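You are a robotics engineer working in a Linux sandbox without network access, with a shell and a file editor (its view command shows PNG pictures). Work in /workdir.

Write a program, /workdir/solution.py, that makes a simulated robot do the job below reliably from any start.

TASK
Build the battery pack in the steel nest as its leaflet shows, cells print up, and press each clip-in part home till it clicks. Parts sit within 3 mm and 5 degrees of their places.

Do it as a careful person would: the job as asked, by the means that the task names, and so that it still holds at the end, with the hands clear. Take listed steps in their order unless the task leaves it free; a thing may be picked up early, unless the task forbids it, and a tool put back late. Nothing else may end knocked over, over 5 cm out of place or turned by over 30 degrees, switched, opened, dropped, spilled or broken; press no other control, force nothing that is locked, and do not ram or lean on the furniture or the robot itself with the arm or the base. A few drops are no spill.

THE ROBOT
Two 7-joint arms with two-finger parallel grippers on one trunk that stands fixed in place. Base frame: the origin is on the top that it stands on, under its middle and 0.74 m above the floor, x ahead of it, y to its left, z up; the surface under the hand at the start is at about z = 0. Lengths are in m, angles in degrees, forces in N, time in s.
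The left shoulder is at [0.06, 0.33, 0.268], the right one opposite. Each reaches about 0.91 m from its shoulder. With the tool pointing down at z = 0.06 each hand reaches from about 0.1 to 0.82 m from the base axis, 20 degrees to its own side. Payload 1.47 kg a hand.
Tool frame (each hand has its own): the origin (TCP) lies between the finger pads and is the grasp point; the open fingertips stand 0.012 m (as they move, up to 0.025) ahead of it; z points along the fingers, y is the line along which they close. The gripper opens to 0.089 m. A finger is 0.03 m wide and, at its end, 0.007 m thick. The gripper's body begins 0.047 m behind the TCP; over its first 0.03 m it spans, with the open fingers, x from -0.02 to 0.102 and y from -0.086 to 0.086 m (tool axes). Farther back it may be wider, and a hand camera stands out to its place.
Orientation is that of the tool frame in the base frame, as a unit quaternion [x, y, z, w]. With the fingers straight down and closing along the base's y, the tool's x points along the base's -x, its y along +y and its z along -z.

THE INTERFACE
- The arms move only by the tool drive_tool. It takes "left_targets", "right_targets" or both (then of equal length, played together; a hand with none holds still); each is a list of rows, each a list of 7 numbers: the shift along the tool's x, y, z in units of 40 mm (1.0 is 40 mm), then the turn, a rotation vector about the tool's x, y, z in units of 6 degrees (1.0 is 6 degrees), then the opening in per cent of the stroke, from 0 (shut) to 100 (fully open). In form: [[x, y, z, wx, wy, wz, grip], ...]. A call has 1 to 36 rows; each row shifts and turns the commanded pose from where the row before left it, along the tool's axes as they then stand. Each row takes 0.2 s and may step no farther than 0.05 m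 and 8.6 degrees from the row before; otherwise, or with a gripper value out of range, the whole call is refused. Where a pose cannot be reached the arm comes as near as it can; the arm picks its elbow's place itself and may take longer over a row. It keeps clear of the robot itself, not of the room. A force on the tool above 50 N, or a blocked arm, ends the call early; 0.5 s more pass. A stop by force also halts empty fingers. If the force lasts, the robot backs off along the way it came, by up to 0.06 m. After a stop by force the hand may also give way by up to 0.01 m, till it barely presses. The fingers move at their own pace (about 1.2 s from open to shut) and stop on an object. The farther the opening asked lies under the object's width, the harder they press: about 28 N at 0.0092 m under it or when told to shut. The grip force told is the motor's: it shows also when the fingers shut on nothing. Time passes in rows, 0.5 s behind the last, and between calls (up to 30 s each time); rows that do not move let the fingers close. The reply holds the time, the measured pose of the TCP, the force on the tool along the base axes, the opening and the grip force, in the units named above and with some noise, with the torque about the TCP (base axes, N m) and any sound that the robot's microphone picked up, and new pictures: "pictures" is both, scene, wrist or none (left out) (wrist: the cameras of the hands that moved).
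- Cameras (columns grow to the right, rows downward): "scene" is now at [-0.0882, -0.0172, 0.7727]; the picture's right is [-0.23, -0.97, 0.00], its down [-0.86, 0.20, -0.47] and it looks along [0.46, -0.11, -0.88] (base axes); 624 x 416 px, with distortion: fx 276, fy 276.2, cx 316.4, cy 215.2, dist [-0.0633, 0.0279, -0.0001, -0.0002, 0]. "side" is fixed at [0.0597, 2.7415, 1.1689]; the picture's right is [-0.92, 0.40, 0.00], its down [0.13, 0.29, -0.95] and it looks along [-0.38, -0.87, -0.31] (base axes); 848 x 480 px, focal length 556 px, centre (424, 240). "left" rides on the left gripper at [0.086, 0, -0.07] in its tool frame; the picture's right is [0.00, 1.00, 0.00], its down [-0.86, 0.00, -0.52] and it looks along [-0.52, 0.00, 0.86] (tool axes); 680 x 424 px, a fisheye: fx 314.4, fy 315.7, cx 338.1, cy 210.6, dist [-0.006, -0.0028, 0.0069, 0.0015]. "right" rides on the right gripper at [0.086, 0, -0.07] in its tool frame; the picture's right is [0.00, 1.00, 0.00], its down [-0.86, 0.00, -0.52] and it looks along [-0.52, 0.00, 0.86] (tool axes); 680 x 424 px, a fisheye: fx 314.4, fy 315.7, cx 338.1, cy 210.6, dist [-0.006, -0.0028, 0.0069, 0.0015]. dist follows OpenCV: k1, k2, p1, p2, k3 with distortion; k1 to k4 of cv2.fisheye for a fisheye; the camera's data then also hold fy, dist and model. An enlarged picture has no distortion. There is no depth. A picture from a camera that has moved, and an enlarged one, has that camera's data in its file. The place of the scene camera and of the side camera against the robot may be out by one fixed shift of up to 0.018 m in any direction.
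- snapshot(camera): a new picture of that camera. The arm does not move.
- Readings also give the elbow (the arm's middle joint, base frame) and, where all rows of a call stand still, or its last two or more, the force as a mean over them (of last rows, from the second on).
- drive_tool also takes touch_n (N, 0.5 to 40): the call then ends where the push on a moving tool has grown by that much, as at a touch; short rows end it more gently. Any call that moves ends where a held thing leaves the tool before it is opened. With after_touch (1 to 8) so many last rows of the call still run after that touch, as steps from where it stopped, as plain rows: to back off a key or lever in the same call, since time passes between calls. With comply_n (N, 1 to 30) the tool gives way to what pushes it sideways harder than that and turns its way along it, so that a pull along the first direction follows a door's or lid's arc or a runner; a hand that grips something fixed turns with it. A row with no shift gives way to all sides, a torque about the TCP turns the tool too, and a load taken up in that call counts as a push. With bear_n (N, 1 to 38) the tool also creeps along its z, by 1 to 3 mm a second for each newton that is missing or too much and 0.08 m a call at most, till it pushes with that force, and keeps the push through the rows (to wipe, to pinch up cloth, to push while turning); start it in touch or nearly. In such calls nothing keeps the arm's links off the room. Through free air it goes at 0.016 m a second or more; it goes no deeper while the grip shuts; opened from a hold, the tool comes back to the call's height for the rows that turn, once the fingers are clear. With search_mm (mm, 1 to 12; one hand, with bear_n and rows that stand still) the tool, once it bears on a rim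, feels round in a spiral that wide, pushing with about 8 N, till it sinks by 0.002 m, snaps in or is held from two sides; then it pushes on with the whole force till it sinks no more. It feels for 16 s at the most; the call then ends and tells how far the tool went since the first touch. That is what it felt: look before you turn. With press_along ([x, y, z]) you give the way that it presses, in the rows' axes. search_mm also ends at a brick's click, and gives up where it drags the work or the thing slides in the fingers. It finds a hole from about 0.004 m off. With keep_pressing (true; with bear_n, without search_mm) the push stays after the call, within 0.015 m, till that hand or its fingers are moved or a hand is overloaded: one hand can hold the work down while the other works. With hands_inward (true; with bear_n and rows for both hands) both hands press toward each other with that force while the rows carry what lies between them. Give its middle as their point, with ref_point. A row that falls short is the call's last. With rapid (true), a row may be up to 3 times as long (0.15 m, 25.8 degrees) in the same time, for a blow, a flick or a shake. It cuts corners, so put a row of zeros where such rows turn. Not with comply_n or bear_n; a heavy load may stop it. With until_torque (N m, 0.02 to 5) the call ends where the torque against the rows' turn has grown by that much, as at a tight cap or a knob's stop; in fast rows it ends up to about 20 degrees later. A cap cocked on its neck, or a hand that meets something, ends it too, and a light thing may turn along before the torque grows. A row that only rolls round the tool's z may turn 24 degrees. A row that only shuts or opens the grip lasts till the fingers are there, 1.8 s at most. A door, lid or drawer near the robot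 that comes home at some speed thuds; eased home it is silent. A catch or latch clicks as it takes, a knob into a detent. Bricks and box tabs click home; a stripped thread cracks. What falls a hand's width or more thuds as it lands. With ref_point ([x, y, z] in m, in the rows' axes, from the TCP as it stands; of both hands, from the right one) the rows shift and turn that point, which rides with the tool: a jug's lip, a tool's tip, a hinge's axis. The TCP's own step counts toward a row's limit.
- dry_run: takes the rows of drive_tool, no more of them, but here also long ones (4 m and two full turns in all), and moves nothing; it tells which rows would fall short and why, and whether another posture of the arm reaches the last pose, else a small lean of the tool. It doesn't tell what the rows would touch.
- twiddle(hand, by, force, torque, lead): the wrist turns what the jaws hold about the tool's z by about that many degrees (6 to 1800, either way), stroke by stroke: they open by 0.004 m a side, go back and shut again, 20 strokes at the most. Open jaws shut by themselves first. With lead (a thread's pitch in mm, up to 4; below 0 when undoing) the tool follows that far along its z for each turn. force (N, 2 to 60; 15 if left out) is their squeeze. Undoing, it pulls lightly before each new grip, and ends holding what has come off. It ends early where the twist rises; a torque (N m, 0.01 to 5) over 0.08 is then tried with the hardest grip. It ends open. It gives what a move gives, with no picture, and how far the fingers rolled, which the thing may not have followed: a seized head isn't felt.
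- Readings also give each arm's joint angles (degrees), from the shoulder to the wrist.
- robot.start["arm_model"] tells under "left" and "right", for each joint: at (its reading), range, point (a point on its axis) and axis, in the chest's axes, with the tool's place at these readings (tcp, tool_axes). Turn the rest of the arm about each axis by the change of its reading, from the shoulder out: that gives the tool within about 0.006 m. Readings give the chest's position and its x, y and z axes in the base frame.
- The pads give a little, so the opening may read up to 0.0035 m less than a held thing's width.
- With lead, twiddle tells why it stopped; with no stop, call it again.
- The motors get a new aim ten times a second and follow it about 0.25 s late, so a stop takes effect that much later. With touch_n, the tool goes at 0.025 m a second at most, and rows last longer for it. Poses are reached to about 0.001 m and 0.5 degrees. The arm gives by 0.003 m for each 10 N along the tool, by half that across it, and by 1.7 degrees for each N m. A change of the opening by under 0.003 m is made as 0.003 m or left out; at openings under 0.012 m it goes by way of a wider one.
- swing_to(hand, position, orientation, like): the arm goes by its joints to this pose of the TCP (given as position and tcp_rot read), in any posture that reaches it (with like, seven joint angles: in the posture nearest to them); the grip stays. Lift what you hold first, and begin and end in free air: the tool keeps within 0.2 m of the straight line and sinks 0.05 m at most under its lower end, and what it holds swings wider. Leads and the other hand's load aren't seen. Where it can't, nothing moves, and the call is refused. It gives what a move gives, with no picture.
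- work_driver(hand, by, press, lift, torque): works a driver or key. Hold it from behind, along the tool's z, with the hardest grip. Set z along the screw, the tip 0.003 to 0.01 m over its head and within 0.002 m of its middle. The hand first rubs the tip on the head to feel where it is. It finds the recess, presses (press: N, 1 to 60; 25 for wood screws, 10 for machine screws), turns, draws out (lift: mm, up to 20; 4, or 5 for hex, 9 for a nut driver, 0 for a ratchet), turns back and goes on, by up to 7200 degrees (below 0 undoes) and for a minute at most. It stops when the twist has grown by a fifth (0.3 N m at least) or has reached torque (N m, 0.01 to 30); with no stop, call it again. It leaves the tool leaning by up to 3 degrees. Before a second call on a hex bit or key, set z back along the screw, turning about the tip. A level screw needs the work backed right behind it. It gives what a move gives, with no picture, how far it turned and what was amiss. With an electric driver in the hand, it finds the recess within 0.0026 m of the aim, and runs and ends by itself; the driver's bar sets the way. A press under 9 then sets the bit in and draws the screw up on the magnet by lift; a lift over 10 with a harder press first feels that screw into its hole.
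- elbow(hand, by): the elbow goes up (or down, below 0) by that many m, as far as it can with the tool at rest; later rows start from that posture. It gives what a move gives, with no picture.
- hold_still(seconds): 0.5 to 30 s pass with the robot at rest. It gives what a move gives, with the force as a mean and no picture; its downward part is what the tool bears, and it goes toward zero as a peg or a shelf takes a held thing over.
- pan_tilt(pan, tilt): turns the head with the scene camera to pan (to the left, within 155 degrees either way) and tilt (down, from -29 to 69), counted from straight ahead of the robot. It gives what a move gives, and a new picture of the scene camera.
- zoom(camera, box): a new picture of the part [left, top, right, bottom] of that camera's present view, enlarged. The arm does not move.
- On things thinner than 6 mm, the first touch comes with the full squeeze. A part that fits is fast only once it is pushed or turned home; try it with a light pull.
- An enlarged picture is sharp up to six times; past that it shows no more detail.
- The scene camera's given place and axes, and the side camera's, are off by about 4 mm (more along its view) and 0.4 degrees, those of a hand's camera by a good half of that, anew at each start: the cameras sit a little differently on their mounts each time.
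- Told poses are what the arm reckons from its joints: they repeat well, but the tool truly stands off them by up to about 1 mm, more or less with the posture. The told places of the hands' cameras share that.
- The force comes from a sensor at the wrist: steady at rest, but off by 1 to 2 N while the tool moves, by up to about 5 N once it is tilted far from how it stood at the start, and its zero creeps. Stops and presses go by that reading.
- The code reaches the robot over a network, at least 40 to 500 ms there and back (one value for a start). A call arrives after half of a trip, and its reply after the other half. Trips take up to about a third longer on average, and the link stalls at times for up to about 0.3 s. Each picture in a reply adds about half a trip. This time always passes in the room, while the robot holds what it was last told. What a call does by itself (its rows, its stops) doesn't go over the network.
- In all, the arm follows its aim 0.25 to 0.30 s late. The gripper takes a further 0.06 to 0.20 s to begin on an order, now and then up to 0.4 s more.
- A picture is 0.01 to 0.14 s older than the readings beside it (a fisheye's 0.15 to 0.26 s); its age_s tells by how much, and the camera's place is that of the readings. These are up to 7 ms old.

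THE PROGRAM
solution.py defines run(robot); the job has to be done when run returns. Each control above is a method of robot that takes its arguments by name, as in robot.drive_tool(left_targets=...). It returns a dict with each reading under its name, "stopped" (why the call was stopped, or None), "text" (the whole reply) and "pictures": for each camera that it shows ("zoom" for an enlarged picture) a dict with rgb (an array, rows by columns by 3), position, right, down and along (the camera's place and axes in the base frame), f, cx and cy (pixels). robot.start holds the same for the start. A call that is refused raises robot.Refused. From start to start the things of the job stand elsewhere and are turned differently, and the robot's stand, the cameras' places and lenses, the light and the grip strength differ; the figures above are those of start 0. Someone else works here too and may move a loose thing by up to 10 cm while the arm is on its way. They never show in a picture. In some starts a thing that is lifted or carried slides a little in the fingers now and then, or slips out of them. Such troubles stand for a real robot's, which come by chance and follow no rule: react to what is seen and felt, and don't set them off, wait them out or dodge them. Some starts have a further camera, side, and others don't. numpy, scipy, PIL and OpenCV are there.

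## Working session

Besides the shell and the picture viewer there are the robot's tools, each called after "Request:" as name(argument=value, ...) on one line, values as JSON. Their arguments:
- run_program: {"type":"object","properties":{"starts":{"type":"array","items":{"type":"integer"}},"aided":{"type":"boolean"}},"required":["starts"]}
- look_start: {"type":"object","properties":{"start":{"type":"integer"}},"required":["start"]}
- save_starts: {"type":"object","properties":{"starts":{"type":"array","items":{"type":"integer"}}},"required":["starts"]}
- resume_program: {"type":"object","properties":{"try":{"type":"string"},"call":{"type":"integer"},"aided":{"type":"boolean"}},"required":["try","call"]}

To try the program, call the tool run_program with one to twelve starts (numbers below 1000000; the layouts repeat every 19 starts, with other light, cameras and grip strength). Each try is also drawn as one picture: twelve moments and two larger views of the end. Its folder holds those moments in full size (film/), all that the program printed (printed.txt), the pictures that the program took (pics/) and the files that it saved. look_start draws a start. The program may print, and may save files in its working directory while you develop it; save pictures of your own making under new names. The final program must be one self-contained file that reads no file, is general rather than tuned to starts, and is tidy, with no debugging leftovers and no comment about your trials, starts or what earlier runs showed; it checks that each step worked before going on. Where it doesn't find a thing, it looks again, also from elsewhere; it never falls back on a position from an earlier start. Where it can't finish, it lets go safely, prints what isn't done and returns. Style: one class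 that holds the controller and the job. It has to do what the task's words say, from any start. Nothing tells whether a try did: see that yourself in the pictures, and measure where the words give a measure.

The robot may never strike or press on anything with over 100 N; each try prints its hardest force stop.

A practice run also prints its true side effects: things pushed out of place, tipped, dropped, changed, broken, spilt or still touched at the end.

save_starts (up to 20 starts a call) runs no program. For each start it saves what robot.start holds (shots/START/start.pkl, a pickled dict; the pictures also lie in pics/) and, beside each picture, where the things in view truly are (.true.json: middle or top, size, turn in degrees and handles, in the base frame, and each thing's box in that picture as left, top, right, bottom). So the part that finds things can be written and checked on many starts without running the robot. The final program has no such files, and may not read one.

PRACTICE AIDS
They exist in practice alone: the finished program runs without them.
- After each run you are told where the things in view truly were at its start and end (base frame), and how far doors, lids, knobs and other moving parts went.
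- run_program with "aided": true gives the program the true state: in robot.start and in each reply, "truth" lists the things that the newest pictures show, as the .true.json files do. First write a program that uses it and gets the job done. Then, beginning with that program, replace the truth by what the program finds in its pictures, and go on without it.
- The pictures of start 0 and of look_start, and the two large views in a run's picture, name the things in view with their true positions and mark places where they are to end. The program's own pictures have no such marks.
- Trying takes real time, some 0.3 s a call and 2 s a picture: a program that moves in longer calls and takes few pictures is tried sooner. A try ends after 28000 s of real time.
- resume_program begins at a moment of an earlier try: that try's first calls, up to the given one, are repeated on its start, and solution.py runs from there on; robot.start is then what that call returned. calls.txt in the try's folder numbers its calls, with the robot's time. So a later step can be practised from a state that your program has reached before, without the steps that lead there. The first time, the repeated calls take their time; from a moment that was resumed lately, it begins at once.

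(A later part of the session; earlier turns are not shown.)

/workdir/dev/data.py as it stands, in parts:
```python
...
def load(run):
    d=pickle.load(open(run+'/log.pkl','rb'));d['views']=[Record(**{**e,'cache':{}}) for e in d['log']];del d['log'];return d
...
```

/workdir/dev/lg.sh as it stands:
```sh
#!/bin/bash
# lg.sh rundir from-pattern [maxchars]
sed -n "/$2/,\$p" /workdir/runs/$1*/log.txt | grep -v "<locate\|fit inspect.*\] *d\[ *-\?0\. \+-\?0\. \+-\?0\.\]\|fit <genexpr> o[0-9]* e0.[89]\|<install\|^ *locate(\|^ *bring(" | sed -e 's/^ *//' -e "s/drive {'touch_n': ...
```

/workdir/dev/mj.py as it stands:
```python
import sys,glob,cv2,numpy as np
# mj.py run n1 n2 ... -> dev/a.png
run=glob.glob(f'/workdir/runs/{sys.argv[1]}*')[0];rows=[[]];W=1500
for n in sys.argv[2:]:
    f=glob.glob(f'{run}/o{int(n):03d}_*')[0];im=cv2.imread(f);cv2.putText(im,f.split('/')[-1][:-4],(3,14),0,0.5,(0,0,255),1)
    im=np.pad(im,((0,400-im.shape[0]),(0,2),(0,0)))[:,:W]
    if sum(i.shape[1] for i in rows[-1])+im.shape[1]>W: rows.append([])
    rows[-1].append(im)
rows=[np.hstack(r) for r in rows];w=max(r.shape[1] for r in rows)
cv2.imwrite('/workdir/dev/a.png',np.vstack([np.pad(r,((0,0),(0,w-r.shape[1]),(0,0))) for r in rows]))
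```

```bash
cd /workdir/dev; for s in 41 45 47 48 49 54; do echo "=== $s"; sed -n '/^install(fuse/,/^install(cover/p' ../runs/017_start$s/log.txt | grep -v "dry:\|travel\|fit calib\|park" | tail -32 | grep -v "drive {} p.*g2[0-9] $" | sed -e 's/^ *//' -e 's/  */ /g' | grep "sight\|feel\|inspect\|measure\|snap" | cut -c1-140; done; python mj.py 017_start39 96 97 98; cp a.png b.png;  python mj.py 017_start42 86 87 90
```

```text
=== 41
<measure_load -> True [-12.9 -0.1 37.2]r[ -0.4 176. 0.8]
fit sight o088 e0.82 c0.78 ev1.89 st1 [-0.8 1.3 16. ]r[ 0. 0.1 -0. ] d[1.3 0.8 1. ]
<measure_load -> True [-12.9 -0.1 37.3]r[ -0.5 176.5 1.2]
feel(right) -> 4.29
inspect(fuse) @660 t996
fit inspect o090 e0.77 c0.95 ev0.73 st1 [0. 0. 0.]r[ 0. -0. -0.] d[ 0. -0. 0.]
fit inspect o091 e0.66 c0.69 ev0.34 st4 [40.2 -0.6 31.9]r[0.9 3.3 0.3] d[-0.6 -1.2 2.3]
<inspect -> None [-0. 0.4 5.8]r[ 0.5 -0.9 0.3] off0.4,5.9
feel(right) -> 7.88
#678 drive {} p[ 270.3 -160.6 80.9] F[-2.6 -0.4 10.9] gap0.0 g22 ['heard: snap']
inspect(fuse) @680 t1029
fit inspect o092 e0.84 c0.97 ev0.77 st1 [0. 0. 0.]r[ 0. -0. 0.] d[ 0. -0. 0.]
fit inspect o093 e0.80 c0.95 ev0.37 st0 [39. 0.4 30.4]r[-0.6 -0.6 -0.1] d[0.4 0. 0.8]
<inspect -> None [-0. 0.4 0.8]r[-0.6 -0.6 -0.1] off0.6,0.9
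=== 45
<measure_load -> True [-14.4 -0. 38.8]r[ 0.5 172.3 -0.4]
fit sight o100 e0.84 c0.79 ev2.01 st1 [-1.1 1.7 16.1]r[-0. 0. 0.1] d[1.7 1.1 1.1]
<measure_load -> True [-14.4 -0.1 38.8]r[ 0.8 172.6 -0.6]
feel(right) -> 4.99
inspect(fuse) @744 t1412
fit inspect o102 e0.81 c0.99 ev0.69 st1 [0. 0. 0.]r[ 0. -0. 0.] d[ 0. -0. 0.]
fit inspect o103 e0.42 c0.72 ev0.12 st3 [39.5 1.5 32. ]r[-0.2 -0. -0. ] d[ 1.5 -0.5 2.4]
<inspect -> None [-0.4 0.4 6.1]r[ 0.1 -6. 0. ] off2.4,6.4
feel(right) -> 8.58
#761 drive {} p[ 270.1 -109.7 81. ] F[-1. -1. 8.9] gap0.0 g22 ['heard: snap']
inspect(fuse) @763 t1439
fit inspect o104 e0.80 c0.99 ev0.69 st1 [-0. 0. 0.]r[ 0. -0. 0.] d[0. 0. 0.]
fit inspect o105 e0.76 c0.84 ev0.43 st4 [38.9 0.5 30.9]r[ 0.3 -5.3 -0.1] d[0.5 0.1 1.3]
<inspect -> None [-0.1 0.5 1.3]r[ 0.3 -5.2 -0.1] off1.9,1.5
=== 47
fit sight o100 e0.83 c0.73 ev1.95 st1 [ 0.5 0.6 16.3]r[-0. 0.1 -0.1] d[ 0.6 -0.5 1.3]
<measure_load -> True [-12.3 -0. 36.5]r[ 0.4 174.5 -1.5]
feel(right) -> 6.73
inspect(fuse) @749 t1158
fit inspect o102 e0.84 c0.98 ev0.76 st0 [-0. 0. 0.]r[ 0. -0. -0.] d[0. 0. 0.]
fit inspect o103 e0.61 c0.72 ev0.22 st1 [38.5 -0.7 30.3]r[-1. 1.9 -0.9] d[-0.7 0.5 0.7]
<inspect -> None [-0.5 -0.4 7.4]r[-0.3 1.6 -0.7] off0.7,7.5
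feel(right) -> 9.69
#798 drive {} p[ 270.2 -410.4 79.9] F[-1. 0.3 15.6] gap0.0 g23 ['heard: snap']
inspect(fuse) @800 t1233
fit inspect o108 e0.80 c0.96 ev0.71 st1 [0. 0. 0.]r[-0. -0. -0.] d[ 0. -0. 0.]
fit inspect o109 e0.80 c0.77 ev0.39 st1 [38.6 -0.4 30.3]r[ 0.2 1.2 -1. ] d[-0.4 0.4 0.7]
<inspect -> None [-0.5 -0.4 0.7]r[ 0.2 1.3 -1. ] off0.7,0.8
=== 48
<measure_load -> True [-12.9 -0.1 37. ]r[ 0.2 174.9 -0.6]
fit sight o110 e0.81 c0.76 ev2.65 st1 [-0.3 0.3 15.8]r[-0.1 0. 0.2] d[0.3 0.3 0.8]
<measure_load -> True [-13.1 -0.1 37.2]r[ 0.5 175.2 -0.8]
feel(right) -> 5.35
inspect(fuse) @882 t1359
fit inspect o112 e0.80 c0.99 ev0.68 st1 [ 0. -0. 0.]r[-0. -0. 0.] d[-0. -0. 0.]
fit inspect o113 e0.47 c0.66 ev0.18 st5 [39.5 1.3 32.5]r[-0.2 4. -0. ] d[ 1.3 -0.5 2.9]
<inspect -> None [0.1 0.3 6.9]r[ 0.1 -4.5 0.1] off1.4,7.1
feel(right) -> 9.85
#909 drive {} p[ 270.3 -110.7 80.4] F[-0.9 -1.1 14.5] gap0.0 g22 ['heard: snap']
inspect(fuse) @911 t1401
fit inspect o115 e0.80 c0.99 ev0.68 st1 [0. 0. 0.]r[ 0. -0. 0.] d[ 0. -0. 0.]
fit inspect o116 e0.77 c0.85 ev0.44 st1 [39. 0.4 30.3]r[ 0.5 -1.9 -0.1] d[ 0.4 -0. 0.7]
<inspect -> None [0. 0.4 0.7]r[ 0.5 -1.9 -0.1] off0.7,0.8
=== 49
<measure_load -> True [-9.9 -0. 37.7]r[-180. 0.1 -0.1]
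fit sight o089 e0.82 c0.77 ev1.91 st0 [-0.7 0.8 15.8]r[0. 0. 0.2] d[0.8 0.7 0.8]
<measure_load -> True [-9.6 -0.1 37.3]r[179.5 -0.7 0.1]
feel(right) -> 6.01
inspect(fuse) @667 t1065
fit inspect o091 e0.81 c0.99 ev0.70 st0 [-0. 0. 0.]r[ 0. -0. 0.] d[0. 0. 0.]
fit inspect o092 e0.51 c0.46 ev0.13 st3 [39.5 0.5 26.8]r[-1.4 0.3 -0.4] d[ 0.5 -0.5 -2.8]
<inspect -> None [-0.3 0.2 6.8]r[ 0.1 -0.8 0.2] off0.6,6.8
feel(right) -> 8.96
#687 drive {} p[ 269.7 -160.1 80.2] F[-1.4 -0.8 17.9] gap0.0 g22 ['heard: snap']
inspect(fuse) @689 t1108
fit inspect o093 e0.81 c0.99 ev0.69 st1 [-0. 0. -0.]r[ 0. -0. 0.] d[ 0. 0. -0.]
fit inspect o094 e0.76 c0.85 ev0.43 st1 [38.7 0.5 30.3]r[ 0.6 -1.4 0. ] d[0.5 0.3 0.7]
<inspect -> None [-0.3 0.5 0.7]r[ 0.5 -1.3 0. ] off0.8,0.9
=== 54
fit sight o094 e0.81 c0.72 ev1.83 st1 [-0.3 0.3 16.1]r[-0. -0.1 0. ] d[0.3 0.3 1.1]
<measure_load -> True [-13.9 -0.1 38.1]r[ 0.6 175.1 -0.7]
feel(right) -> 5.07
inspect(fuse) @672 t1114
fit inspect o096 e0.81 c0.97 ev0.52 st1 [0. 0. 0.]r[ 0. 0. -0.] d[ 0. -0. 0.]
fit inspect o097 e0.40 c0.60 ev0.06 st5 [38.4 1.1 28. ]r[ 2.2 -3.6 -4.2] d[ 1.1 0.6 -1.6]
<inspect -> None [-1. 0.5 8.1]r[-0.3 -2.4 -0.2] off1.9,8.3
feel(right) -> 10.25
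#718 drive {} p[ 269.9 -110.5 80.1] F[-1.3 -3. 19.2] gap0.0 g22 ['heard: snap']
inspect(fuse) @720 t1194
fit inspect o101 e0.77 c0.99 ev0.63 st0 [ 0. -0. 0.]r[-0. -0. 0.] d[-0. -0. 0.]
fit inspect o102 e0.72 c0.86 ev0.39 st1 [38.6 0.3 30.2]r[-0. -2.1 -0.6] d[0.3 0.4 0.6]
<inspect -> None [-0.4 0.3 0.6]r[-0. -2.1 -0.6] off1.2,0.7
```

View /workdir/dev/b.png

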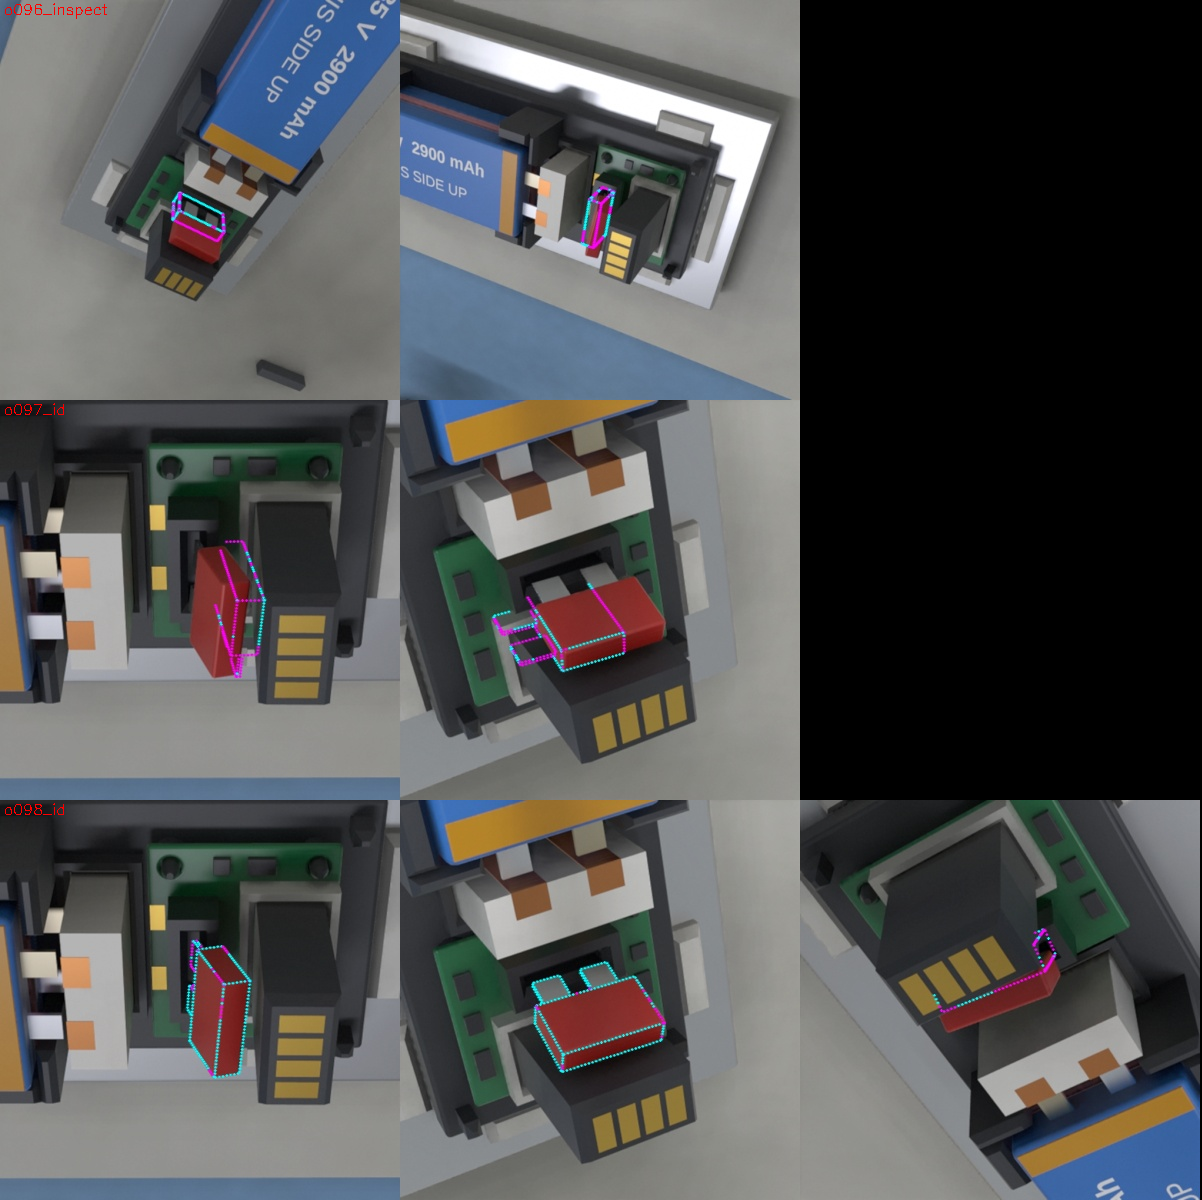

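```bash
cd /workdir/dev; for s in 41 45 47 49 54; do echo "=== $s"; sed -n '/^install(fuse/,/^install(cover/p' ../runs/017_start$s/log.txt | sed -n '/insert\|t*4.0}/,$p' | sed -e 's/^ *//' -e 's/  */ /g' | grep "^#" | grep -v dry | tail -9 | cut -c1-140; done
python - <<'E'
import pickle,numpy as np
for s in (39,42,52,41,45,47,48,49,54):
    t=pickle.load(open(f'/workdir/runs/017_start{s}/truth.pkl','rb'))
    k=[n for n in t if 'fuse' in n]
    for n in k:
        out=[];last=None
        for c,d in t[n]:
            cur=tuple(np.round(1000*np.array(d.get('centre',d.get('middle',[0,0,0]))),0))
            if cur!=last: out.append((c,cur,d.get('yaw'),d.get('tilt')))
            last=cur
        print(s,n,[ (c,[float(x) for x in p],y,ti) for c,p,y,ti in out[-3:]])
E
```

```text
=== 41
#644 drive {'touch_n': 2.5} p[ 296.2 -374.3 45.9] F[ 0.2 -0.2 0.3] gap25.9 g0 
#646 drive {} p[ 295.5 -374.1 46. ] F[ 0.3 -0.3 0.3] gap18.9 g16 
#658 drive {'touch_n': 4.0} p[ 270.6 -159. 79.8] F[ 0. -0.9 -0.7] gap18.9 g17 TOUCH 
#673 drive {'touch_n': 3.0} p[ 270.1 -160.2 85.7] F[-0.1 -0.6 0.9] gap0.0 g20 TOUCH 
#674 drive {} p[ 270.4 -159.7 85.5] F[-1.1 -0.9 5. ] gap0.0 g22 
#675 drive {} p[ 270.7 -159.6 84.5] F[-0.5 -1.2 6.9] gap0.0 g22 
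#676 drive {} p[ 270.4 -159.5 84. ] F[-0.7 -1.4 9.4] gap0.0 g22 
#677 drive {} p[ 270. -160.3 82. ] F[-0.9 -1. 9.9] gap0.0 g22 
#678 drive {} p[ 270.3 -160.6 80.9] F[-2.6 -0.4 10.9] gap0.0 g22 ['heard: snap']
=== 45
#721 drive {} p[ 296.9 -339.1 113.3] F[ 0. -0.1 0.4] gap26.1 g0 
#728 drive {'touch_n': 2.5} p[ 295.4 -323.3 47. ] F[-0.1 -0.2 0.3] gap26.1 g0 
#730 drive {} p[ 295.4 -323.4 47.1] F[ 0.1 -0.2 0.2] gap18.9 g16 
#742 drive {'touch_n': 4.0} p[ 271. -108.1 82.4] F[-0.1 0.2 0.1] gap18.9 g16 TOUCH 
#757 drive {'touch_n': 3.0} p[ 269.9 -109.6 85.8] F[ 0. -0.1 0.5] gap0.0 g22 TOUCH 
#758 drive {} p[ 270.4 -108.9 85.7] F[-0.9 -0.4 4.8] gap0.0 g22 
#759 drive {} p[ 269.6 -110.1 84.8] F[-0.3 0.1 6.2] gap0.0 g22 
#760 drive {} p[ 269.8 -108.7 83.7] F[-0.9 0.2 8.6] gap0.0 g21 
#761 drive {} p[ 270.1 -109.7 81. ] F[-1. -1. 8.9] gap0.0 g22 ['heard: snap']
=== 47
#747 drive {'touch_n': 4.0} p[ 270.3 -410.4 81.2] F[-0.3 -0.4 1.2] gap18.8 g16 TOUCH 
#791 drive {'touch_n': 3.0} p[ 270.4 -410.4 86.6] F[-0.3 -0.6 0.4] gap0.0 g21 TOUCH 
#792 drive {} p[ 270.5 -410.5 86.4] F[-0.6 -0.2 2.8] gap0.0 g21 
#793 drive {} p[ 270.7 -410.5 85.8] F[-1.2 -0.1 6.9] gap0.0 g22 
#794 drive {} p[ 271.6 -410.9 85.2] F[-2.2 0.1 11.2] gap0.0 g23 
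#795 drive {} p[ 271. -411.1 84.3] F[-0.8 0.4 12.9] gap0.0 g21 
#796 drive {} p[ 271.3 -410.8 83.6] F[-0.3 0. 14.7] gap0.0 g22 
#797 drive {} p[ 271. -410.8 82.8] F[-0.3 0.1 18.2] gap0.0 g22 
#798 drive {} p[ 270.2 -410.4 79.9] F[-1. 0.3 15.6] gap0.0 g23 ['heard: snap']
=== 49
#665 drive {'touch_n': 4.0} p[ 270.8 -158.9 80.7] F[-0.4 0.3 1.2] gap18.7 g16 TOUCH 
#680 drive {'touch_n': 3.0} p[ 269.7 -160.5 86.8] F[-0.5 0.1 1.7] gap0.0 g23 TOUCH 
#681 drive {} p[ 270.1 -159.8 86.6] F[-1.5 -0.2 5.7] gap0.0 g22 
#682 drive {} p[ 270.2 -159.8 86. ] F[-1.5 -0.3 9.4] gap0.0 g22 
#683 drive {} p[ 270.5 -160.4 85.6] F[-1.6 -0.1 12. ] gap0.0 g22 
#684 drive {} p[ 270.9 -159.9 84.4] F[-2.6 -0.2 14.6] gap0.0 g22 
#685 drive {} p[ 270.7 -159.4 84. ] F[-1.7 -0.4 17.3] gap0.0 g22 
#686 drive {} p[ 269.5 -160. 83.4] F[-0.7 -0.2 19.1] gap0.0 g22 
#687 drive {} p[ 269.7 -160.1 80.2] F[-1.4 -0.8 17.9] gap0.0 g22 ['heard: snap']
=== 54
#710 drive {'touch_n': 3.0} p[ 270.6 -109.5 87.2] F[-0.5 -0.8 -0.2] gap0.0 g19 TOUCH 
#711 drive {} p[ 270.9 -109.7 86.6] F[-1.7 -1. 3.9] gap0.0 g22 
#712 drive {} p[ 270.6 -108.8 86.3] F[-0.8 -0.5 5.2] gap0.0 g22 
#713 drive {} p[ 271.5 -108.8 85.7] F[-1.8 -0.5 9.7] gap0.0 g22 
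#714 drive {} p[ 271.1 -107.9 85.5] F[-1. 0. 11.1] gap0.0 g22 
#715 drive {} p[ 271.2 -108.9 84.1] F[-1.5 -0.1 13.7] gap0.0 g22 
#716 drive {} p[ 270.8 -108.9 83.6] F[-1.1 -0.5 16.9] gap0.0 g22 
#717 drive {} p[ 271. -107.9 83.4] F[-1.6 0.6 19.3] gap0.0 g22 
#718 drive {} p[ 269.9 -110.5 80.1] F[-1.3 -3. 19.2] gap0.0 g22 ['heard: snap']
39 fuse [(697, [270.0, -118.0, 88.0], 90.0, 1), (699, [271.0, -116.0, 53.0], 90.0, 1), (700, [270.0, -122.0, 54.0], 84.0, 20)]
42 fuse [(570, [272.0, -117.0, 89.0], 90.0, 1), (571, [271.0, -117.0, 89.0], 90.0, 1), (572, [271.0, -118.0, 53.0], 89.0, 2)]
52 fuse [(604, [269.0, -120.0, 88.0], 90.0, 1), (609, [271.0, -119.0, 87.0], 89.0, 1), (611, [271.0, -119.0, 54.0], 89.0, 1)]
41 fuse [(749, [270.0, -169.0, 47.0], 90.0, 1), (750, [271.0, -169.0, 47.0], 90.0, 1), (751, [271.0, -168.0, 47.0], 90.0, 1)]
45 fuse [(824, [271.0, -117.0, 48.0], -90.0, 3), (882, [271.0, -117.0, 47.0], -90.0, 3), (887, [271.0, -117.0, 48.0], -90.0, 2)]
47 fuse [(798, [270.0, -419.0, 47.0], 89.0, 0), (840, [271.0, -420.0, 47.0], 89.0, 1), (936, [271.0, -419.0, 47.0], 89.0, 0)]
48 fuse [(907, [271.0, -118.0, 51.0], 90.0, 7), (908, [271.0, -118.0, 50.0], 90.0, 7), (909, [271.0, -118.0, 47.0], 90.0, 3)]
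49 fuse [(792, [270.0, -168.0, 47.0], 90.0, 1), (809, [271.0, -168.0, 47.0], 90.0, 1), (811, [270.0, -168.0, 47.0], 90.0, 1)]
54 fuse [(718, [271.0, -118.0, 47.0], 90.0, 3), (760, [271.0, -119.0, 47.0], 89.0, 2), (777, [271.0, -118.0, 47.0], 89.0, 2)]
```

```bash
cd /workdir/dev; cat src/40_arm.py src/50_camera.py
```

```text
    # ------------------------------------------------------------------------------- the arms

    def call(self, control, **arguments):
        """Calls one of the robot's controls, keeps its readings and counts the clicks that were heard."""
        self.reading = getattr(self.robot, control)(**arguments)
        heard = self.reading["text"].partition("heard:")[2].partition("\n")[0]
        self.clicks += heard.count("snap") + heard.count("click")

    def tool(self, hand):
        """The pose of the tool as the arm last told it."""
        return pose(1000 * np.array(self.reading[hand + "_position"]),
                    Rotation.from_quat(self.reading[hand + "_tcp_rot"]).as_matrix())

    def joints(self, hand):
        return np.array(self.reading[hand + "_joint angles"])

    def gap(self, hand):
        return 1000 * self.reading[hand + "_opening"]

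    def force(self, hand):
        return np.array(self.reading[hand + "_wrist_force"])

    def column(self, hand):
        return carry(self.chest, 1000 * np.array(self.robot.start["arm_model"][hand]["point"][:1]))[0] * [1, 1, 0]

    def forward(self, hand, joints):
        """For each row of joint angles: the tool's pose and the places and axes of the joints."""
        model = self.robot.start["arm_model"][hand]
        frames = np.tile(self.chest, (len(joints), 1, 1))
        places, axes = [], []
        for point, axis, turn in zip(1000 * np.array(model["point"]), unit(np.array(model["axis"])), (joints - model["at"]).T):
            places.append(carry(frames, point[None])[:, 0])
            axes.append(frames[:, :3, :3] @ axis)
            step = np.tile(np.eye(4), (len(joints), 1, 1))
            step[:, :3, :3] = Rotation.from_rotvec(np.outer(turn, axis), degrees=True).as_matrix()
            step[:, :3, 3] = point - step[:, :3, :3] @ point
            frames = frames @ step
        tool = pose(1000 * np.array(model["tcp"]), Rotation.from_matrix(np.transpose(model["tool_axes"])).as_matrix())
        return frames @ tool, np.stack(places, 1), np.stack(axes, 1)

    def solve(self, hand, goals, joints):
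        """Joint angles that reach the goals, found from the given ones, and how awkward each posture is."""
        low, high = np.transpose(self.robot.start["arm_model"][hand]["range"])
        joints = joints.copy()
        for sweep in range(32):
            tools, places, axes = self.forward(hand, joints)
            twist = Rotation.from_matrix(goals[:, :3, :3] @ np.swapaxes(tools[:, :3, :3], 1, 2)).as_rotvec()
            error = np.hstack([(goals - tools)[:, :3, 3] / 300, twist])
            slopes = np.dstack([np.cross(axes, tools[:, None, :3, 3] - places) / 300, axes])
            free = np.clip(np.minimum(joints - low, high - joints) / 25, 0.05, 1) ** 2
            free[:, 6] = 1
            wish = -np.radians(joints) * [0, 0, 0.15, 0, 0.05, 0, 0] * free * (sweep < 24)
            weighted = slopes * free[:, :, None]
            rest = error - np.einsum("nj,njk->nk", wish, slopes)
            pull = np.linalg.solve(np.swapaxes(slopes, 1, 2) @ weighted + 1e-3 * np.eye(6), rest[..., None])
            step = wish + (weighted @ pull)[..., 0]
            joints += np.degrees(step / np.maximum(1, np.abs(step).max(1, keepdims=True) / 0.5))
            joints[:, 6] = (joints[:, 6] + 180) % 360 - 180
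            joints[:, :6] = np.clip(joints[:, :6], low[:6] + 1, high[:6] - 1)
        room = np.minimum(joints - low, high - joints)
        cost = (np.sum(np.maximum(0, 1 - room / 18) ** 2, axis=1) * 2 + np.sum((joints[:, [2, 4]] / 130) ** 2, axis=1)
                + np.maximum(0, 1 - joints[:, 3] / 55) * 4 + np.maximum(0, 1 - (places[:, 4, 2] - 60) / 60) * 4)
        return joints, np.where((norm(error, axis=1) < 0.004) & (room[:, 6] > 4), cost, np.inf)

    def postures(self, hand, goals):
        """The most natural posture for each goal and its awkwardness, infinite where there is none."""
        model = self.robot.start["arm_model"][hand]
        side = np.sign(model["axis"][0][2])
        outward = goals[:, :3, 3] - 200 * goals[:, :3, 2] - self.column(hand)
        bearing = side * np.degrees(np.arctan2(outward[:, 1], outward[:, 0]))
        best, cost = np.zeros((len(goals), 7)), np.full(len(goals), np.inf)
        for seed in POSTURE_SEEDS:
            todo = np.flatnonzero(cost > 1.0)
            if len(todo):
                joints, trial = self.solve(hand, goals[todo], seed + np.outer(bearing[todo], np.eye(7)[0]))
                better = trial < cost[todo]
                best[todo[better]], cost[todo[better]] = joints[better], trial[better]
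        return best, cost

    def rows(self, hand, waypoints, step, turn):
        """The rows that take the commanded pose through the waypoints."""
        rows, last = [], self.aim[hand]
        for goal in waypoints:
            shift, twist = goal[:3, 3] - last[:3, 3], turn_between(last, goal)
            count = int(max(1, np.ceil(norm(shift) / step), np.ceil(norm(twist) / turn)))
            for k in range(count):
                along = blend(last, goal, k / count)[:3, :3].T @ shift
                rows.append([*map(float, along / count / 40), *map(float, twist / count / 6),
                             float(np.clip(100 * self.opening[hand] / FULL_OPENING, 0, 100))])
            last = goal
        return rows

    def rehearse(self, hand, waypoints):
        """What the robot says to these waypoints, without moving."""
        try:
            return self.robot.dry_run(**{hand + "_targets": self.rows(hand, waypoints, 1000, 170)})["text"]
        except self.robot.Refused:
            return "would fall short"

    def in_reach(self, hand, waypoints):
        return "fall short" not in self.rehearse(hand, waypoints)

    def drive(self, hand, waypoints, step=40.0, turn=8.0, **options):
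        """Moves the tool through the waypoints. False if a touch or anything else ended the move early.

        Rows count from the commanded pose, which the arm doesn't tell, so it is tracked here and
        averaged against the readings.
        """
        rows = self.rows(hand, waypoints, step, turn)
        for first in range(0, len(rows), 36):
            self.call("drive_tool", **{hand + "_targets": rows[first:first + 36]}, **options)
            if self.reading["stopped"]:
                break
        told, goal = self.tool(hand), waypoints[-1]
        astray = norm((told - goal)[:3, 3]) > 2 or norm(turn_between(told, goal)) > 1
        far = norm((goal - self.aim[hand])[:3, 3]) > 100
        self.agreed[hand] = 1 if self.reading["stopped"] or astray or far else min(self.agreed[hand] + 1, 4)
        self.aim[hand] = blend(goal, told, 1 / self.agreed[hand])
        return not self.reading["stopped"] and norm((told - goal)[:3, 3]) < 5 and norm(turn_between(told, goal)) < 3

    def set_opening(self, hand, opening):
        if opening != self.opening[hand]:
            self.opening[hand] = opening
            self.call("drive_tool", **{hand + "_targets": self.rows(hand, [self.aim[hand]], 40, 8)})

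    def route(self, hand, goal, joints):
        """Waypoints that take the hand and its load over everything on the table to the goal."""
        start, column = self.aim[hand], self.column(hand)
        swing = joints - self.joints(hand)
        count = int(np.clip(max(norm((goal - start)[:3, 3]) / 36, np.abs(swing).max() / 7.5), 2, 26))
        shares = np.linspace(0, 1, count + 1)[:, None]
        path = self.forward(hand, self.joints(hand) + shares * swing)[0]
        path[0], path[-1] = start, goal
        line = start[:3, 3] + shares * (goal - start)[:3, 3]
        outward = (line - column) * [1, 1, 0]
        nearest = min(280, *norm(outward[[0, -1]], axis=1))
        path[:, :3, 3] = line + unit(outward) * np.maximum(0, nearest - norm(outward, axis=1, keepdims=True))
        points = [HAND_BODY_POINTS, wire_points(finger_solids(self.opening[hand]), 20)]
        if self.load and self.load.hand == hand:
            points.append(carry(self.load.pose, SHAPES[self.load.part.kind].corners))
        points = carry(path, np.concatenate(points))
        floor = np.maximum(self.relief(20, outskirts=True)(points) + 15, 55)
        level = np.max(path[:, 2, 3] + np.max(floor - points[..., 2], axis=1))
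        path[:, 2, 3] = np.maximum(path[:, 2, 3], level)
        return [*path, goal]

    def travel(self, hand, goal, joints, then=()):
        """Brings the tool to the goal, so that it can go on through the further poses. False if it can't.

        If the arm can't take the direct route, it goes out into the open and turns or swings round there.
        """
        pace = (25, 6) if self.load else (40, 8)
        path = self.route(hand, goal, joints)
        verdict = self.rehearse(hand, [*path, *then])
        if "fall short" not in verdict:
            return self.drive(hand, path, *pace)
        level = max(max(p[2, 3] for p in path) + 50, 200)
        leaving, arriving = (self.way_out(p, level) for p in (self.aim[hand], goal))
        like, cost = self.solve(hand, arriving[-1][None], joints[None])
        if "no clear posture" in verdict or not np.isfinite(cost[0]):
            return False
        leaving = next((way for way in (leaving, leaving[:1]) if self.in_reach(hand, way)), None)
        if leaving is None or not self.drive(hand, leaving, *pace):
            return False
        path = [*self.route(hand, arriving[-1], like[0]), arriving[0], goal]
        if self.in_reach(hand, [*path, *then]):
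            return self.drive(hand, path, *pace)
        try:
            self.call("swing_to", hand=hand, position=(arriving[-1][:3, 3] / 1000).tolist(), like=like[0].tolist(),
                      orientation=Rotation.from_matrix(goal[:3, :3]).as_quat().tolist())
        except self.robot.Refused:
            return False
        self.aim[hand], self.agreed[hand] = self.tool(hand), 1
        return not self.reading["stopped"] and self.in_reach(hand, [*path[-2:], *then]) and self.drive(hand, path[-2:], *pace)

    def way_out(self, tool, level):
        """From a pose: up to the level, and then away from the robot's body."""
        above = shifted(tool, (level - tool[2, 3]) * Z)
        return [above, shifted(above, max(0, 340 - above[0, 3]) * X)]

    def park(self, hand):
        """Moves the hand out to its own side, clear of the work."""
        column = self.column(hand)
        spot = column + [105, 385 * np.sign(column[1]), 330]
        goals = np.array([pose(spot, yaw * Z) @ POINTING_DOWN for yaw in range(0, 360, 30)])
        joints, cost = self.postures(hand, goals)
        order = np.argsort(cost + np.abs(joints - self.joints(hand)).max(1) / 100)
        return any(self.travel(hand, goals[k], joints[k]) for k in order[:3])

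    def hands(self):
        """Both hands, the working one first."""
        return sorted(HANDS, key=lambda hand: hand != self.working)

    def take_over(self, hand):
        """Makes this the working hand: the other one leaves the table first."""
        if hand != self.working:
            self.park(next(other for other in HANDS if other != hand))
            self.working = hand
            self.set_opening(hand, FULL_OPENING)
            self.calibrate(hand)

    # ------------------------------------------------------------------- what is on the table

    def scenery(self, without=None):
        """The solids of everything whose place is known, in the base frame."""
        if self.nest is None:
            return []
        solids = placed(DRAWINGS["kit board"] + DRAWINGS["holders"] + DRAWINGS["nest"], self.nest)
        for part in self.parts:
            if part.pose is not None and part is not without and not (self.load and part is self.load.part):
                solids += placed(DRAWINGS[part.kind], part.pose)
        return solids

    def relief(self, margin, without=None, outskirts=False, columns=False):
        """A function that gives the height of what stands under points, with everything widened by the margin."""
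        solids = self.scenery(without)
        if outskirts:
            solids += placed(OUTSKIRTS, self.nest) if self.nest is not None else UNEXPLORED
        if columns:
            solids += placed(HEAD_POLE, np.eye(4)) + [s for hand in HANDS for s in placed(ARM_COLUMN, pose(self.column(hand)))]
        corners = np.concatenate([np.array([[300.0, 0, 0]])] + [body.corners for body in solids])[:, :2]
        corner, far = np.maximum(corners.min(0) - margin - 9, [-300, -1100]), np.minimum(corners.max(0) + margin + 9, 900)
        cell = max(0.4, margin / 5)
        heights = np.full(np.int32((far - corner) / cell)[::-1], 0 if self.nest is None else self.nest[2, 3] - 8, np.float32)
        for body in sorted(solids, key=lambda s: s.corners[:, 2].max()):
            outline = cv2.convexHull(np.int32(16 * (body.corners[:, :2] - corner) / cell))
            top = float(body.corners[:, 2].max())
            cv2.fillConvexPoly(heights, outline, top, shift=4)
            if margin > 0:
                cv2.polylines(heights, [outline], True, top, max(1, round(2 * margin / cell)), shift=4)

        def under(points):
            at = np.clip(((points[..., :2] - corner) / cell + 0.5).astype(int), 0, np.array(heights.shape[::-1]) - 1)
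            return heights[at[..., 1], at[..., 0]]
        return under

    # ------------------------------------------------------------------------ taking pictures

    def photo(self, hand, target, radius):
        """An enlarged picture of what lies within the radius of the target, from where the hand is."""
        self.call("hold_still", seconds=0.5)
        lens = self.robot.start["pictures"][hand]
        seen = carry(inv(self.tool(hand) @ self.mount[hand]), target[None])[0]
        height, width = lens["rgb"].shape[:2]
        half = lens["f"] * max(np.arctan(radius / norm(seen)), np.radians(9))
        middle = [lens["cx"], lens["cy"]] + lens["f"] * np.radians(angle_between(seen, Z)) * unit(seen[:2])
        middle = np.clip(middle, 20, [width - 20, height - 20])
        box = np.clip([middle - half, middle + half], 0, [width, height])
        picture = self.robot.zoom(camera=hand, box=box.ravel().tolist())["pictures"]["zoom"]
        tool = self.tool(hand)
        return Record(hand=hand, rgb=picture["rgb"], f=picture["f"], centre=np.array([picture["cx"], picture["cy"]]) - 0.5,
                      camera=tool @ self.mount[hand], tool=tool, screens=finger_solids(self.gap(hand)) + HAND_BODY[:1], cache={})

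    def calibrate(self, hand):
        """Works out from a picture of the open fingers how the camera really sits on the hand."""
        view = self.photo(hand, self.tool(hand)[:3, 3], 70)
        view.screens = view.screens[len(OPEN_FINGERS.solids):]
        match = self.fit(OPEN_FINGERS, view.tool, [view], [], 5, FIXED, MOUNT_PLAY)
        if match.edges > 0.68:
            self.mount[hand] = inv(view.tool) @ match.views[0].camera
            self.calibrated.add(hand)

    def balance(self, view):
        """Takes the kit board's colour in the picture as this camera's white."""
        board = SHAPES["kit board"]
        points = board.faces.points[board.faces.normals[:, 2] > 0]
        points = points[self.in_sight(board, self.nest, view, self.screens(view, placed(DRAWINGS["nest"], self.nest)), points)]
        if len(points) > 25:
            self.whites[view.hand].append(np.median(tones_at(view, pixels(view, carry(inv(view.camera) @ self.nest, points))[None], 1.5)[0], axis=0))

    def white(self, hand):
        return np.median(self.whites[hand] or [USUAL_WHITE], axis=0)

    def vantages(self, hand, target, radius, distance, slant, unlike, facing):
        """The tool poses and postures from which the hand can look at the target, the most suitable first."""
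        raised = np.clip(np.degrees(np.arctan(radius / distance)) - 7, 0, 17)
        sights = [(0, 0)] + list(itertools.product(range(0, 360, 30), (18, 34, 50)))
        cameras = np.array([pose(target, bearing * Z) @ pose(turn=off * Y) @ pose(distance * Z, roll * Z) @ POINTING_DOWN @ pose(turn=-raised * X)
                            for bearing, off in sights for roll in range(0, 360, 45)])
        tools, sights = cameras @ inv(self.mount[hand]), cameras[:, :3, 3] - target
        points = carry(tools, np.concatenate([HAND_BODY_POINTS, wire_points(finger_solids(FULL_OPENING), 15)]))
        room = (points[..., 2] - self.relief(15, columns=True)(points)).min(1)
        outside = (points[..., 2] - self.relief(10, outskirts=True)(points)).min(1) < 0
        sight_lines = target + np.linspace(0.2, 0.9, 20)[:, None] * sights[:, None]
        blind = (sight_lines[..., 2] < self.relief(5, columns=True)(sight_lines)).any(1)
        lean = angle_between(tools[:, :3, 2], -Z)
        dislike = ((angle_between(sights, Z) - slant) / 16) ** 2 + 6 * blind + 6 * outside + (lean / 70) ** 2
        dislike += sum(6 * np.maximum(0, 1 - angle_between(sights, view.camera[:3, 3] - target) / 60) for view in unlike)
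        if facing is not None:
            dislike += 12 * np.maximum(0, 0.6 - unit(sights) @ facing)
        usable = np.flatnonzero((room > 30) & (lean < 70))
        joints, cost = self.postures(hand, tools[usable])
        cost += dislike[usable] + np.abs(joints - self.joints(hand)).max(1) / 120
        return [(tools[usable[k]], joints[k]) for k in np.argsort(cost)[:12] if np.isfinite(cost[k])]

    def look_at(self, target, radius, distance, slant=0, unlike=(), facing=None):
        """Takes a picture of the target from the place that suits best. None if neither arm finds such a place.

        It is best seen at this slant, from other sides than in the unlike pictures and, with
        facing, from that side.
        """
        for hand in self.hands():
            for tool, joints in self.vantages(hand, target, radius, distance, slant, unlike, facing):
                self.take_over(hand)
                self.set_opening(hand, FULL_OPENING)
                if self.travel(hand, tool, joints):
                    if hand not in self.calibrated:
                        self.calibrate(hand)
                    view = self.photo(hand, target, radius)
                    if self.nest is not None and distance > 250:
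                        self.balance(view)
                    return view
        return None
```

```bash
cd /workdir/dev; ./lg.sh 017_start55 "^install(tab bridge" 5000; python mj.py 017_start55 $(ls ../runs/017_start55 | grep _id.jpg | tail -1 | cut -c2-4 | sed 's/^0*//'); ls ../runs/017_start55 | grep -v "^o[0-9]"
```

```text
install(tab bridge) @294 t551
#295 dry: "row 11: the arm would meet the robot's body; short by 0.015 m and 3.0 "
#296 dry: 'row 1: joint 6, 7 at its end (1 is at the shoulder); short by 0.018 m '
#297 dry: 'row 1: joint 6, 7 at its end (1 is at the shoulder); short by 0.018 m '
travel(right) -> False
#298 dry: "row 9: the arm would meet the robot's body; short by 0.01 m and 6.0 de"
#299 dry: 'row 1: joint 6, 7 at its end (1 is at the shoulder); short by 0.018 m '
#300 dry: 'row 1: joint 6, 7 at its end (1 is at the shoulder); short by 0.018 m '
travel(right) -> False
#301 dry: "row 8: the arm would meet the robot's body; short by 0.01 m and 7.0 de"
#302 dry: 'row 1: joint 6, 7 at its end (1 is at the shoulder); short by 0.018 m '
#303 dry: 'row 1: joint 6, 7 at its end (1 is at the shoulder); short by 0.018 m '
travel(right) -> False
#304 dry: 'row 10: joint 6, 7 at its end (1 is at the shoulder); short by 0.007 m'
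#305 dry: 'row 1: joint 6, 7 at its end (1 is at the shoulder); short by 0.018 m '
#306 dry: 'row 1: joint 6, 7 at its end (1 is at the shoulder); short by 0.018 m '
travel(right) -> False
#307 dry: "row 10: the arm would meet the robot's body; short by 0.01 m and 3.0 d"
#308 dry: 'row 1: joint 6, 7 at its end (1 is at the shoulder); short by 0.018 m '
#309 dry: 'row 1: joint 6, 7 at its end (1 is at the shoulder); short by 0.018 m '
travel(right) -> False
#310 dry: "row 11: the arm would meet the robot's body; short by 0.016 m and 3.0 "
#311 dry: 'row 1: joint 6, 7 at its end (1 is at the shoulder); short by 0.018 m '
#312 dry: 'row 1: joint 6, 7 at its end (1 is at the shoulder); short by 0.018 m '
travel(right) -> False
#313 dry: "row 9: the arm would meet the robot's body; short by 0.008 m and 4.0 d"
#314 dry: 'row 1: joint 6, 7 at its end (1 is at the shoulder); short by 0.018 m '
#315 dry: 'row 1: joint 6, 7 at its end (1 is at the shoulder); short by 0.018 m '
travel(right) -> False
#316 dry: "row 11: the arm would meet the robot's body; short by 0.014 m and 2.0 "
#317 dry: 'row 1: joint 6, 7 at its end (1 is at the shoulder); short by 0.018 m '
#318 dry: 'row 1: joint 6, 7 at its end (1 is at the shoulder); short by 0.018 m '
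travel(right) -> False
#319 dry: "row 8: the arm would meet the robot's body; short by 0.008 m and 5.0 d"
#320 dry: 'row 1: joint 6, 7 at its end (1 is at the shoulder); short by 0.018 m '
#321 dry: 'row 1: joint 6, 7 at its end (1 is at the shoulder); short by 0.018 m '
travel(right) -> False
#322 dry: "row 9: the arm would meet the robot's body; short by 0.009 m and 4.0 d"
#323 dry: 'row 1: joint 6, 7 at its end (1 is at the shoulder); short by 0.018 m '
#324 dry: 'row 1: joint 6, 7 at its end (1 is at the shoulder); short by 0.018 m '
travel(right) -> False
#325 dry: "row 13: the arm would meet the robot's body; short by 0.009 m and 6.0 "
#326 dry: 'row 1: joint 6, 7 at its end (1 is at the shoulder); short by 0.018 m '
#327 dry: 'row 1: joint 6, 7 at its end (1 is at the shoulder); short by 0.018 m '
travel(right) -> False
#328 dry: "row 11: the arm would meet the robot's body; short by 0.014 m and 2.0 "
travel(right) -> False
park(right) -> True
fit calibrate o043 e0.77 c1.00 ev0.57 st1 [-894.8 -99.2 322.9]r[173.8 46.1 0.1] d[-0. -0. 0.]
#333 dry: "row 22: the arm would meet the robot's body; short by 0.03 m and 6.0 d"
travel(left) -> False
#334 dry: 'row 26: the arm would meet the other arm; short by 0.007 m and 1.0 deg'
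#337 dry: 'row 29: the arm would meet the other arm; short by 0.223 m and 0.0 deg'
#339 dry: 'row 2: the arm would meet the other arm; short by 0.224 m and 0.0 degr'
travel(left) -> False
#340 dry: 'row 11: the arm would meet the other arm; short by 0.021 m and 8.0 deg'
travel(left) -> False
#341 dry: 'row 5: the arm would meet the other arm; short by 0.021 m and 4.0 degr'
#344 dry: "row 30: the arm would meet the robot's body; short by 0.237 m and 0.0 "
#346 dry: "row 2: the arm would meet the robot's body; short by 0.232 m and 0.0 d"
travel(left) -> False
#347 dry: 'row 7: the arm would meet the other arm; short by 0.009 m and 4.0 degr'
#350 dry: 'row 29: the arm would meet the other arm; short by 0.214 m and 0.0 deg'
#352 dry: 'row 2: the arm would meet the other arm; short by 0.214 m and 0.0 degr'
travel(left) -> False
#353 dry: 'row 8: the arm would meet the other arm; short by 0.004 m and 1.0 degr'
travel(left) -> False
#358 dry: 'row 3: the arm would meet the other arm; short by 0.003 m and 9.0 degr'
travel(left) -> False
#359 dry: 'row 3: the arm would meet the other arm; short by 0.001 m and 4.0 degr'
#360 dry: 'row 1: the arm would meet the other arm; short by 0.022 m and 0.0 degr'
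#361 dry: 'row 1: the arm would meet the other arm; short by 0.022 m and 0.0 degr'
travel(left) -> False
#362 dry: 'row 7: the arm would meet the other arm; short by 0.007 m and 6.0 degr'
#363 dry: 'row 1: the arm would meet the other arm; short by 0.022 m and 0.0 degr'
#364 dry: 'row 1: the arm would meet the other arm; short by 0.022 m and 0.0 degr'
travecalls.txt
film
film.png
log.txt
pics
printed.txt
solution.py
start.pkl
state0.pkl
state1.pkl
state2.pkl
state3.pkl
state4.pkl
state5.pkl
truth.pkl
```

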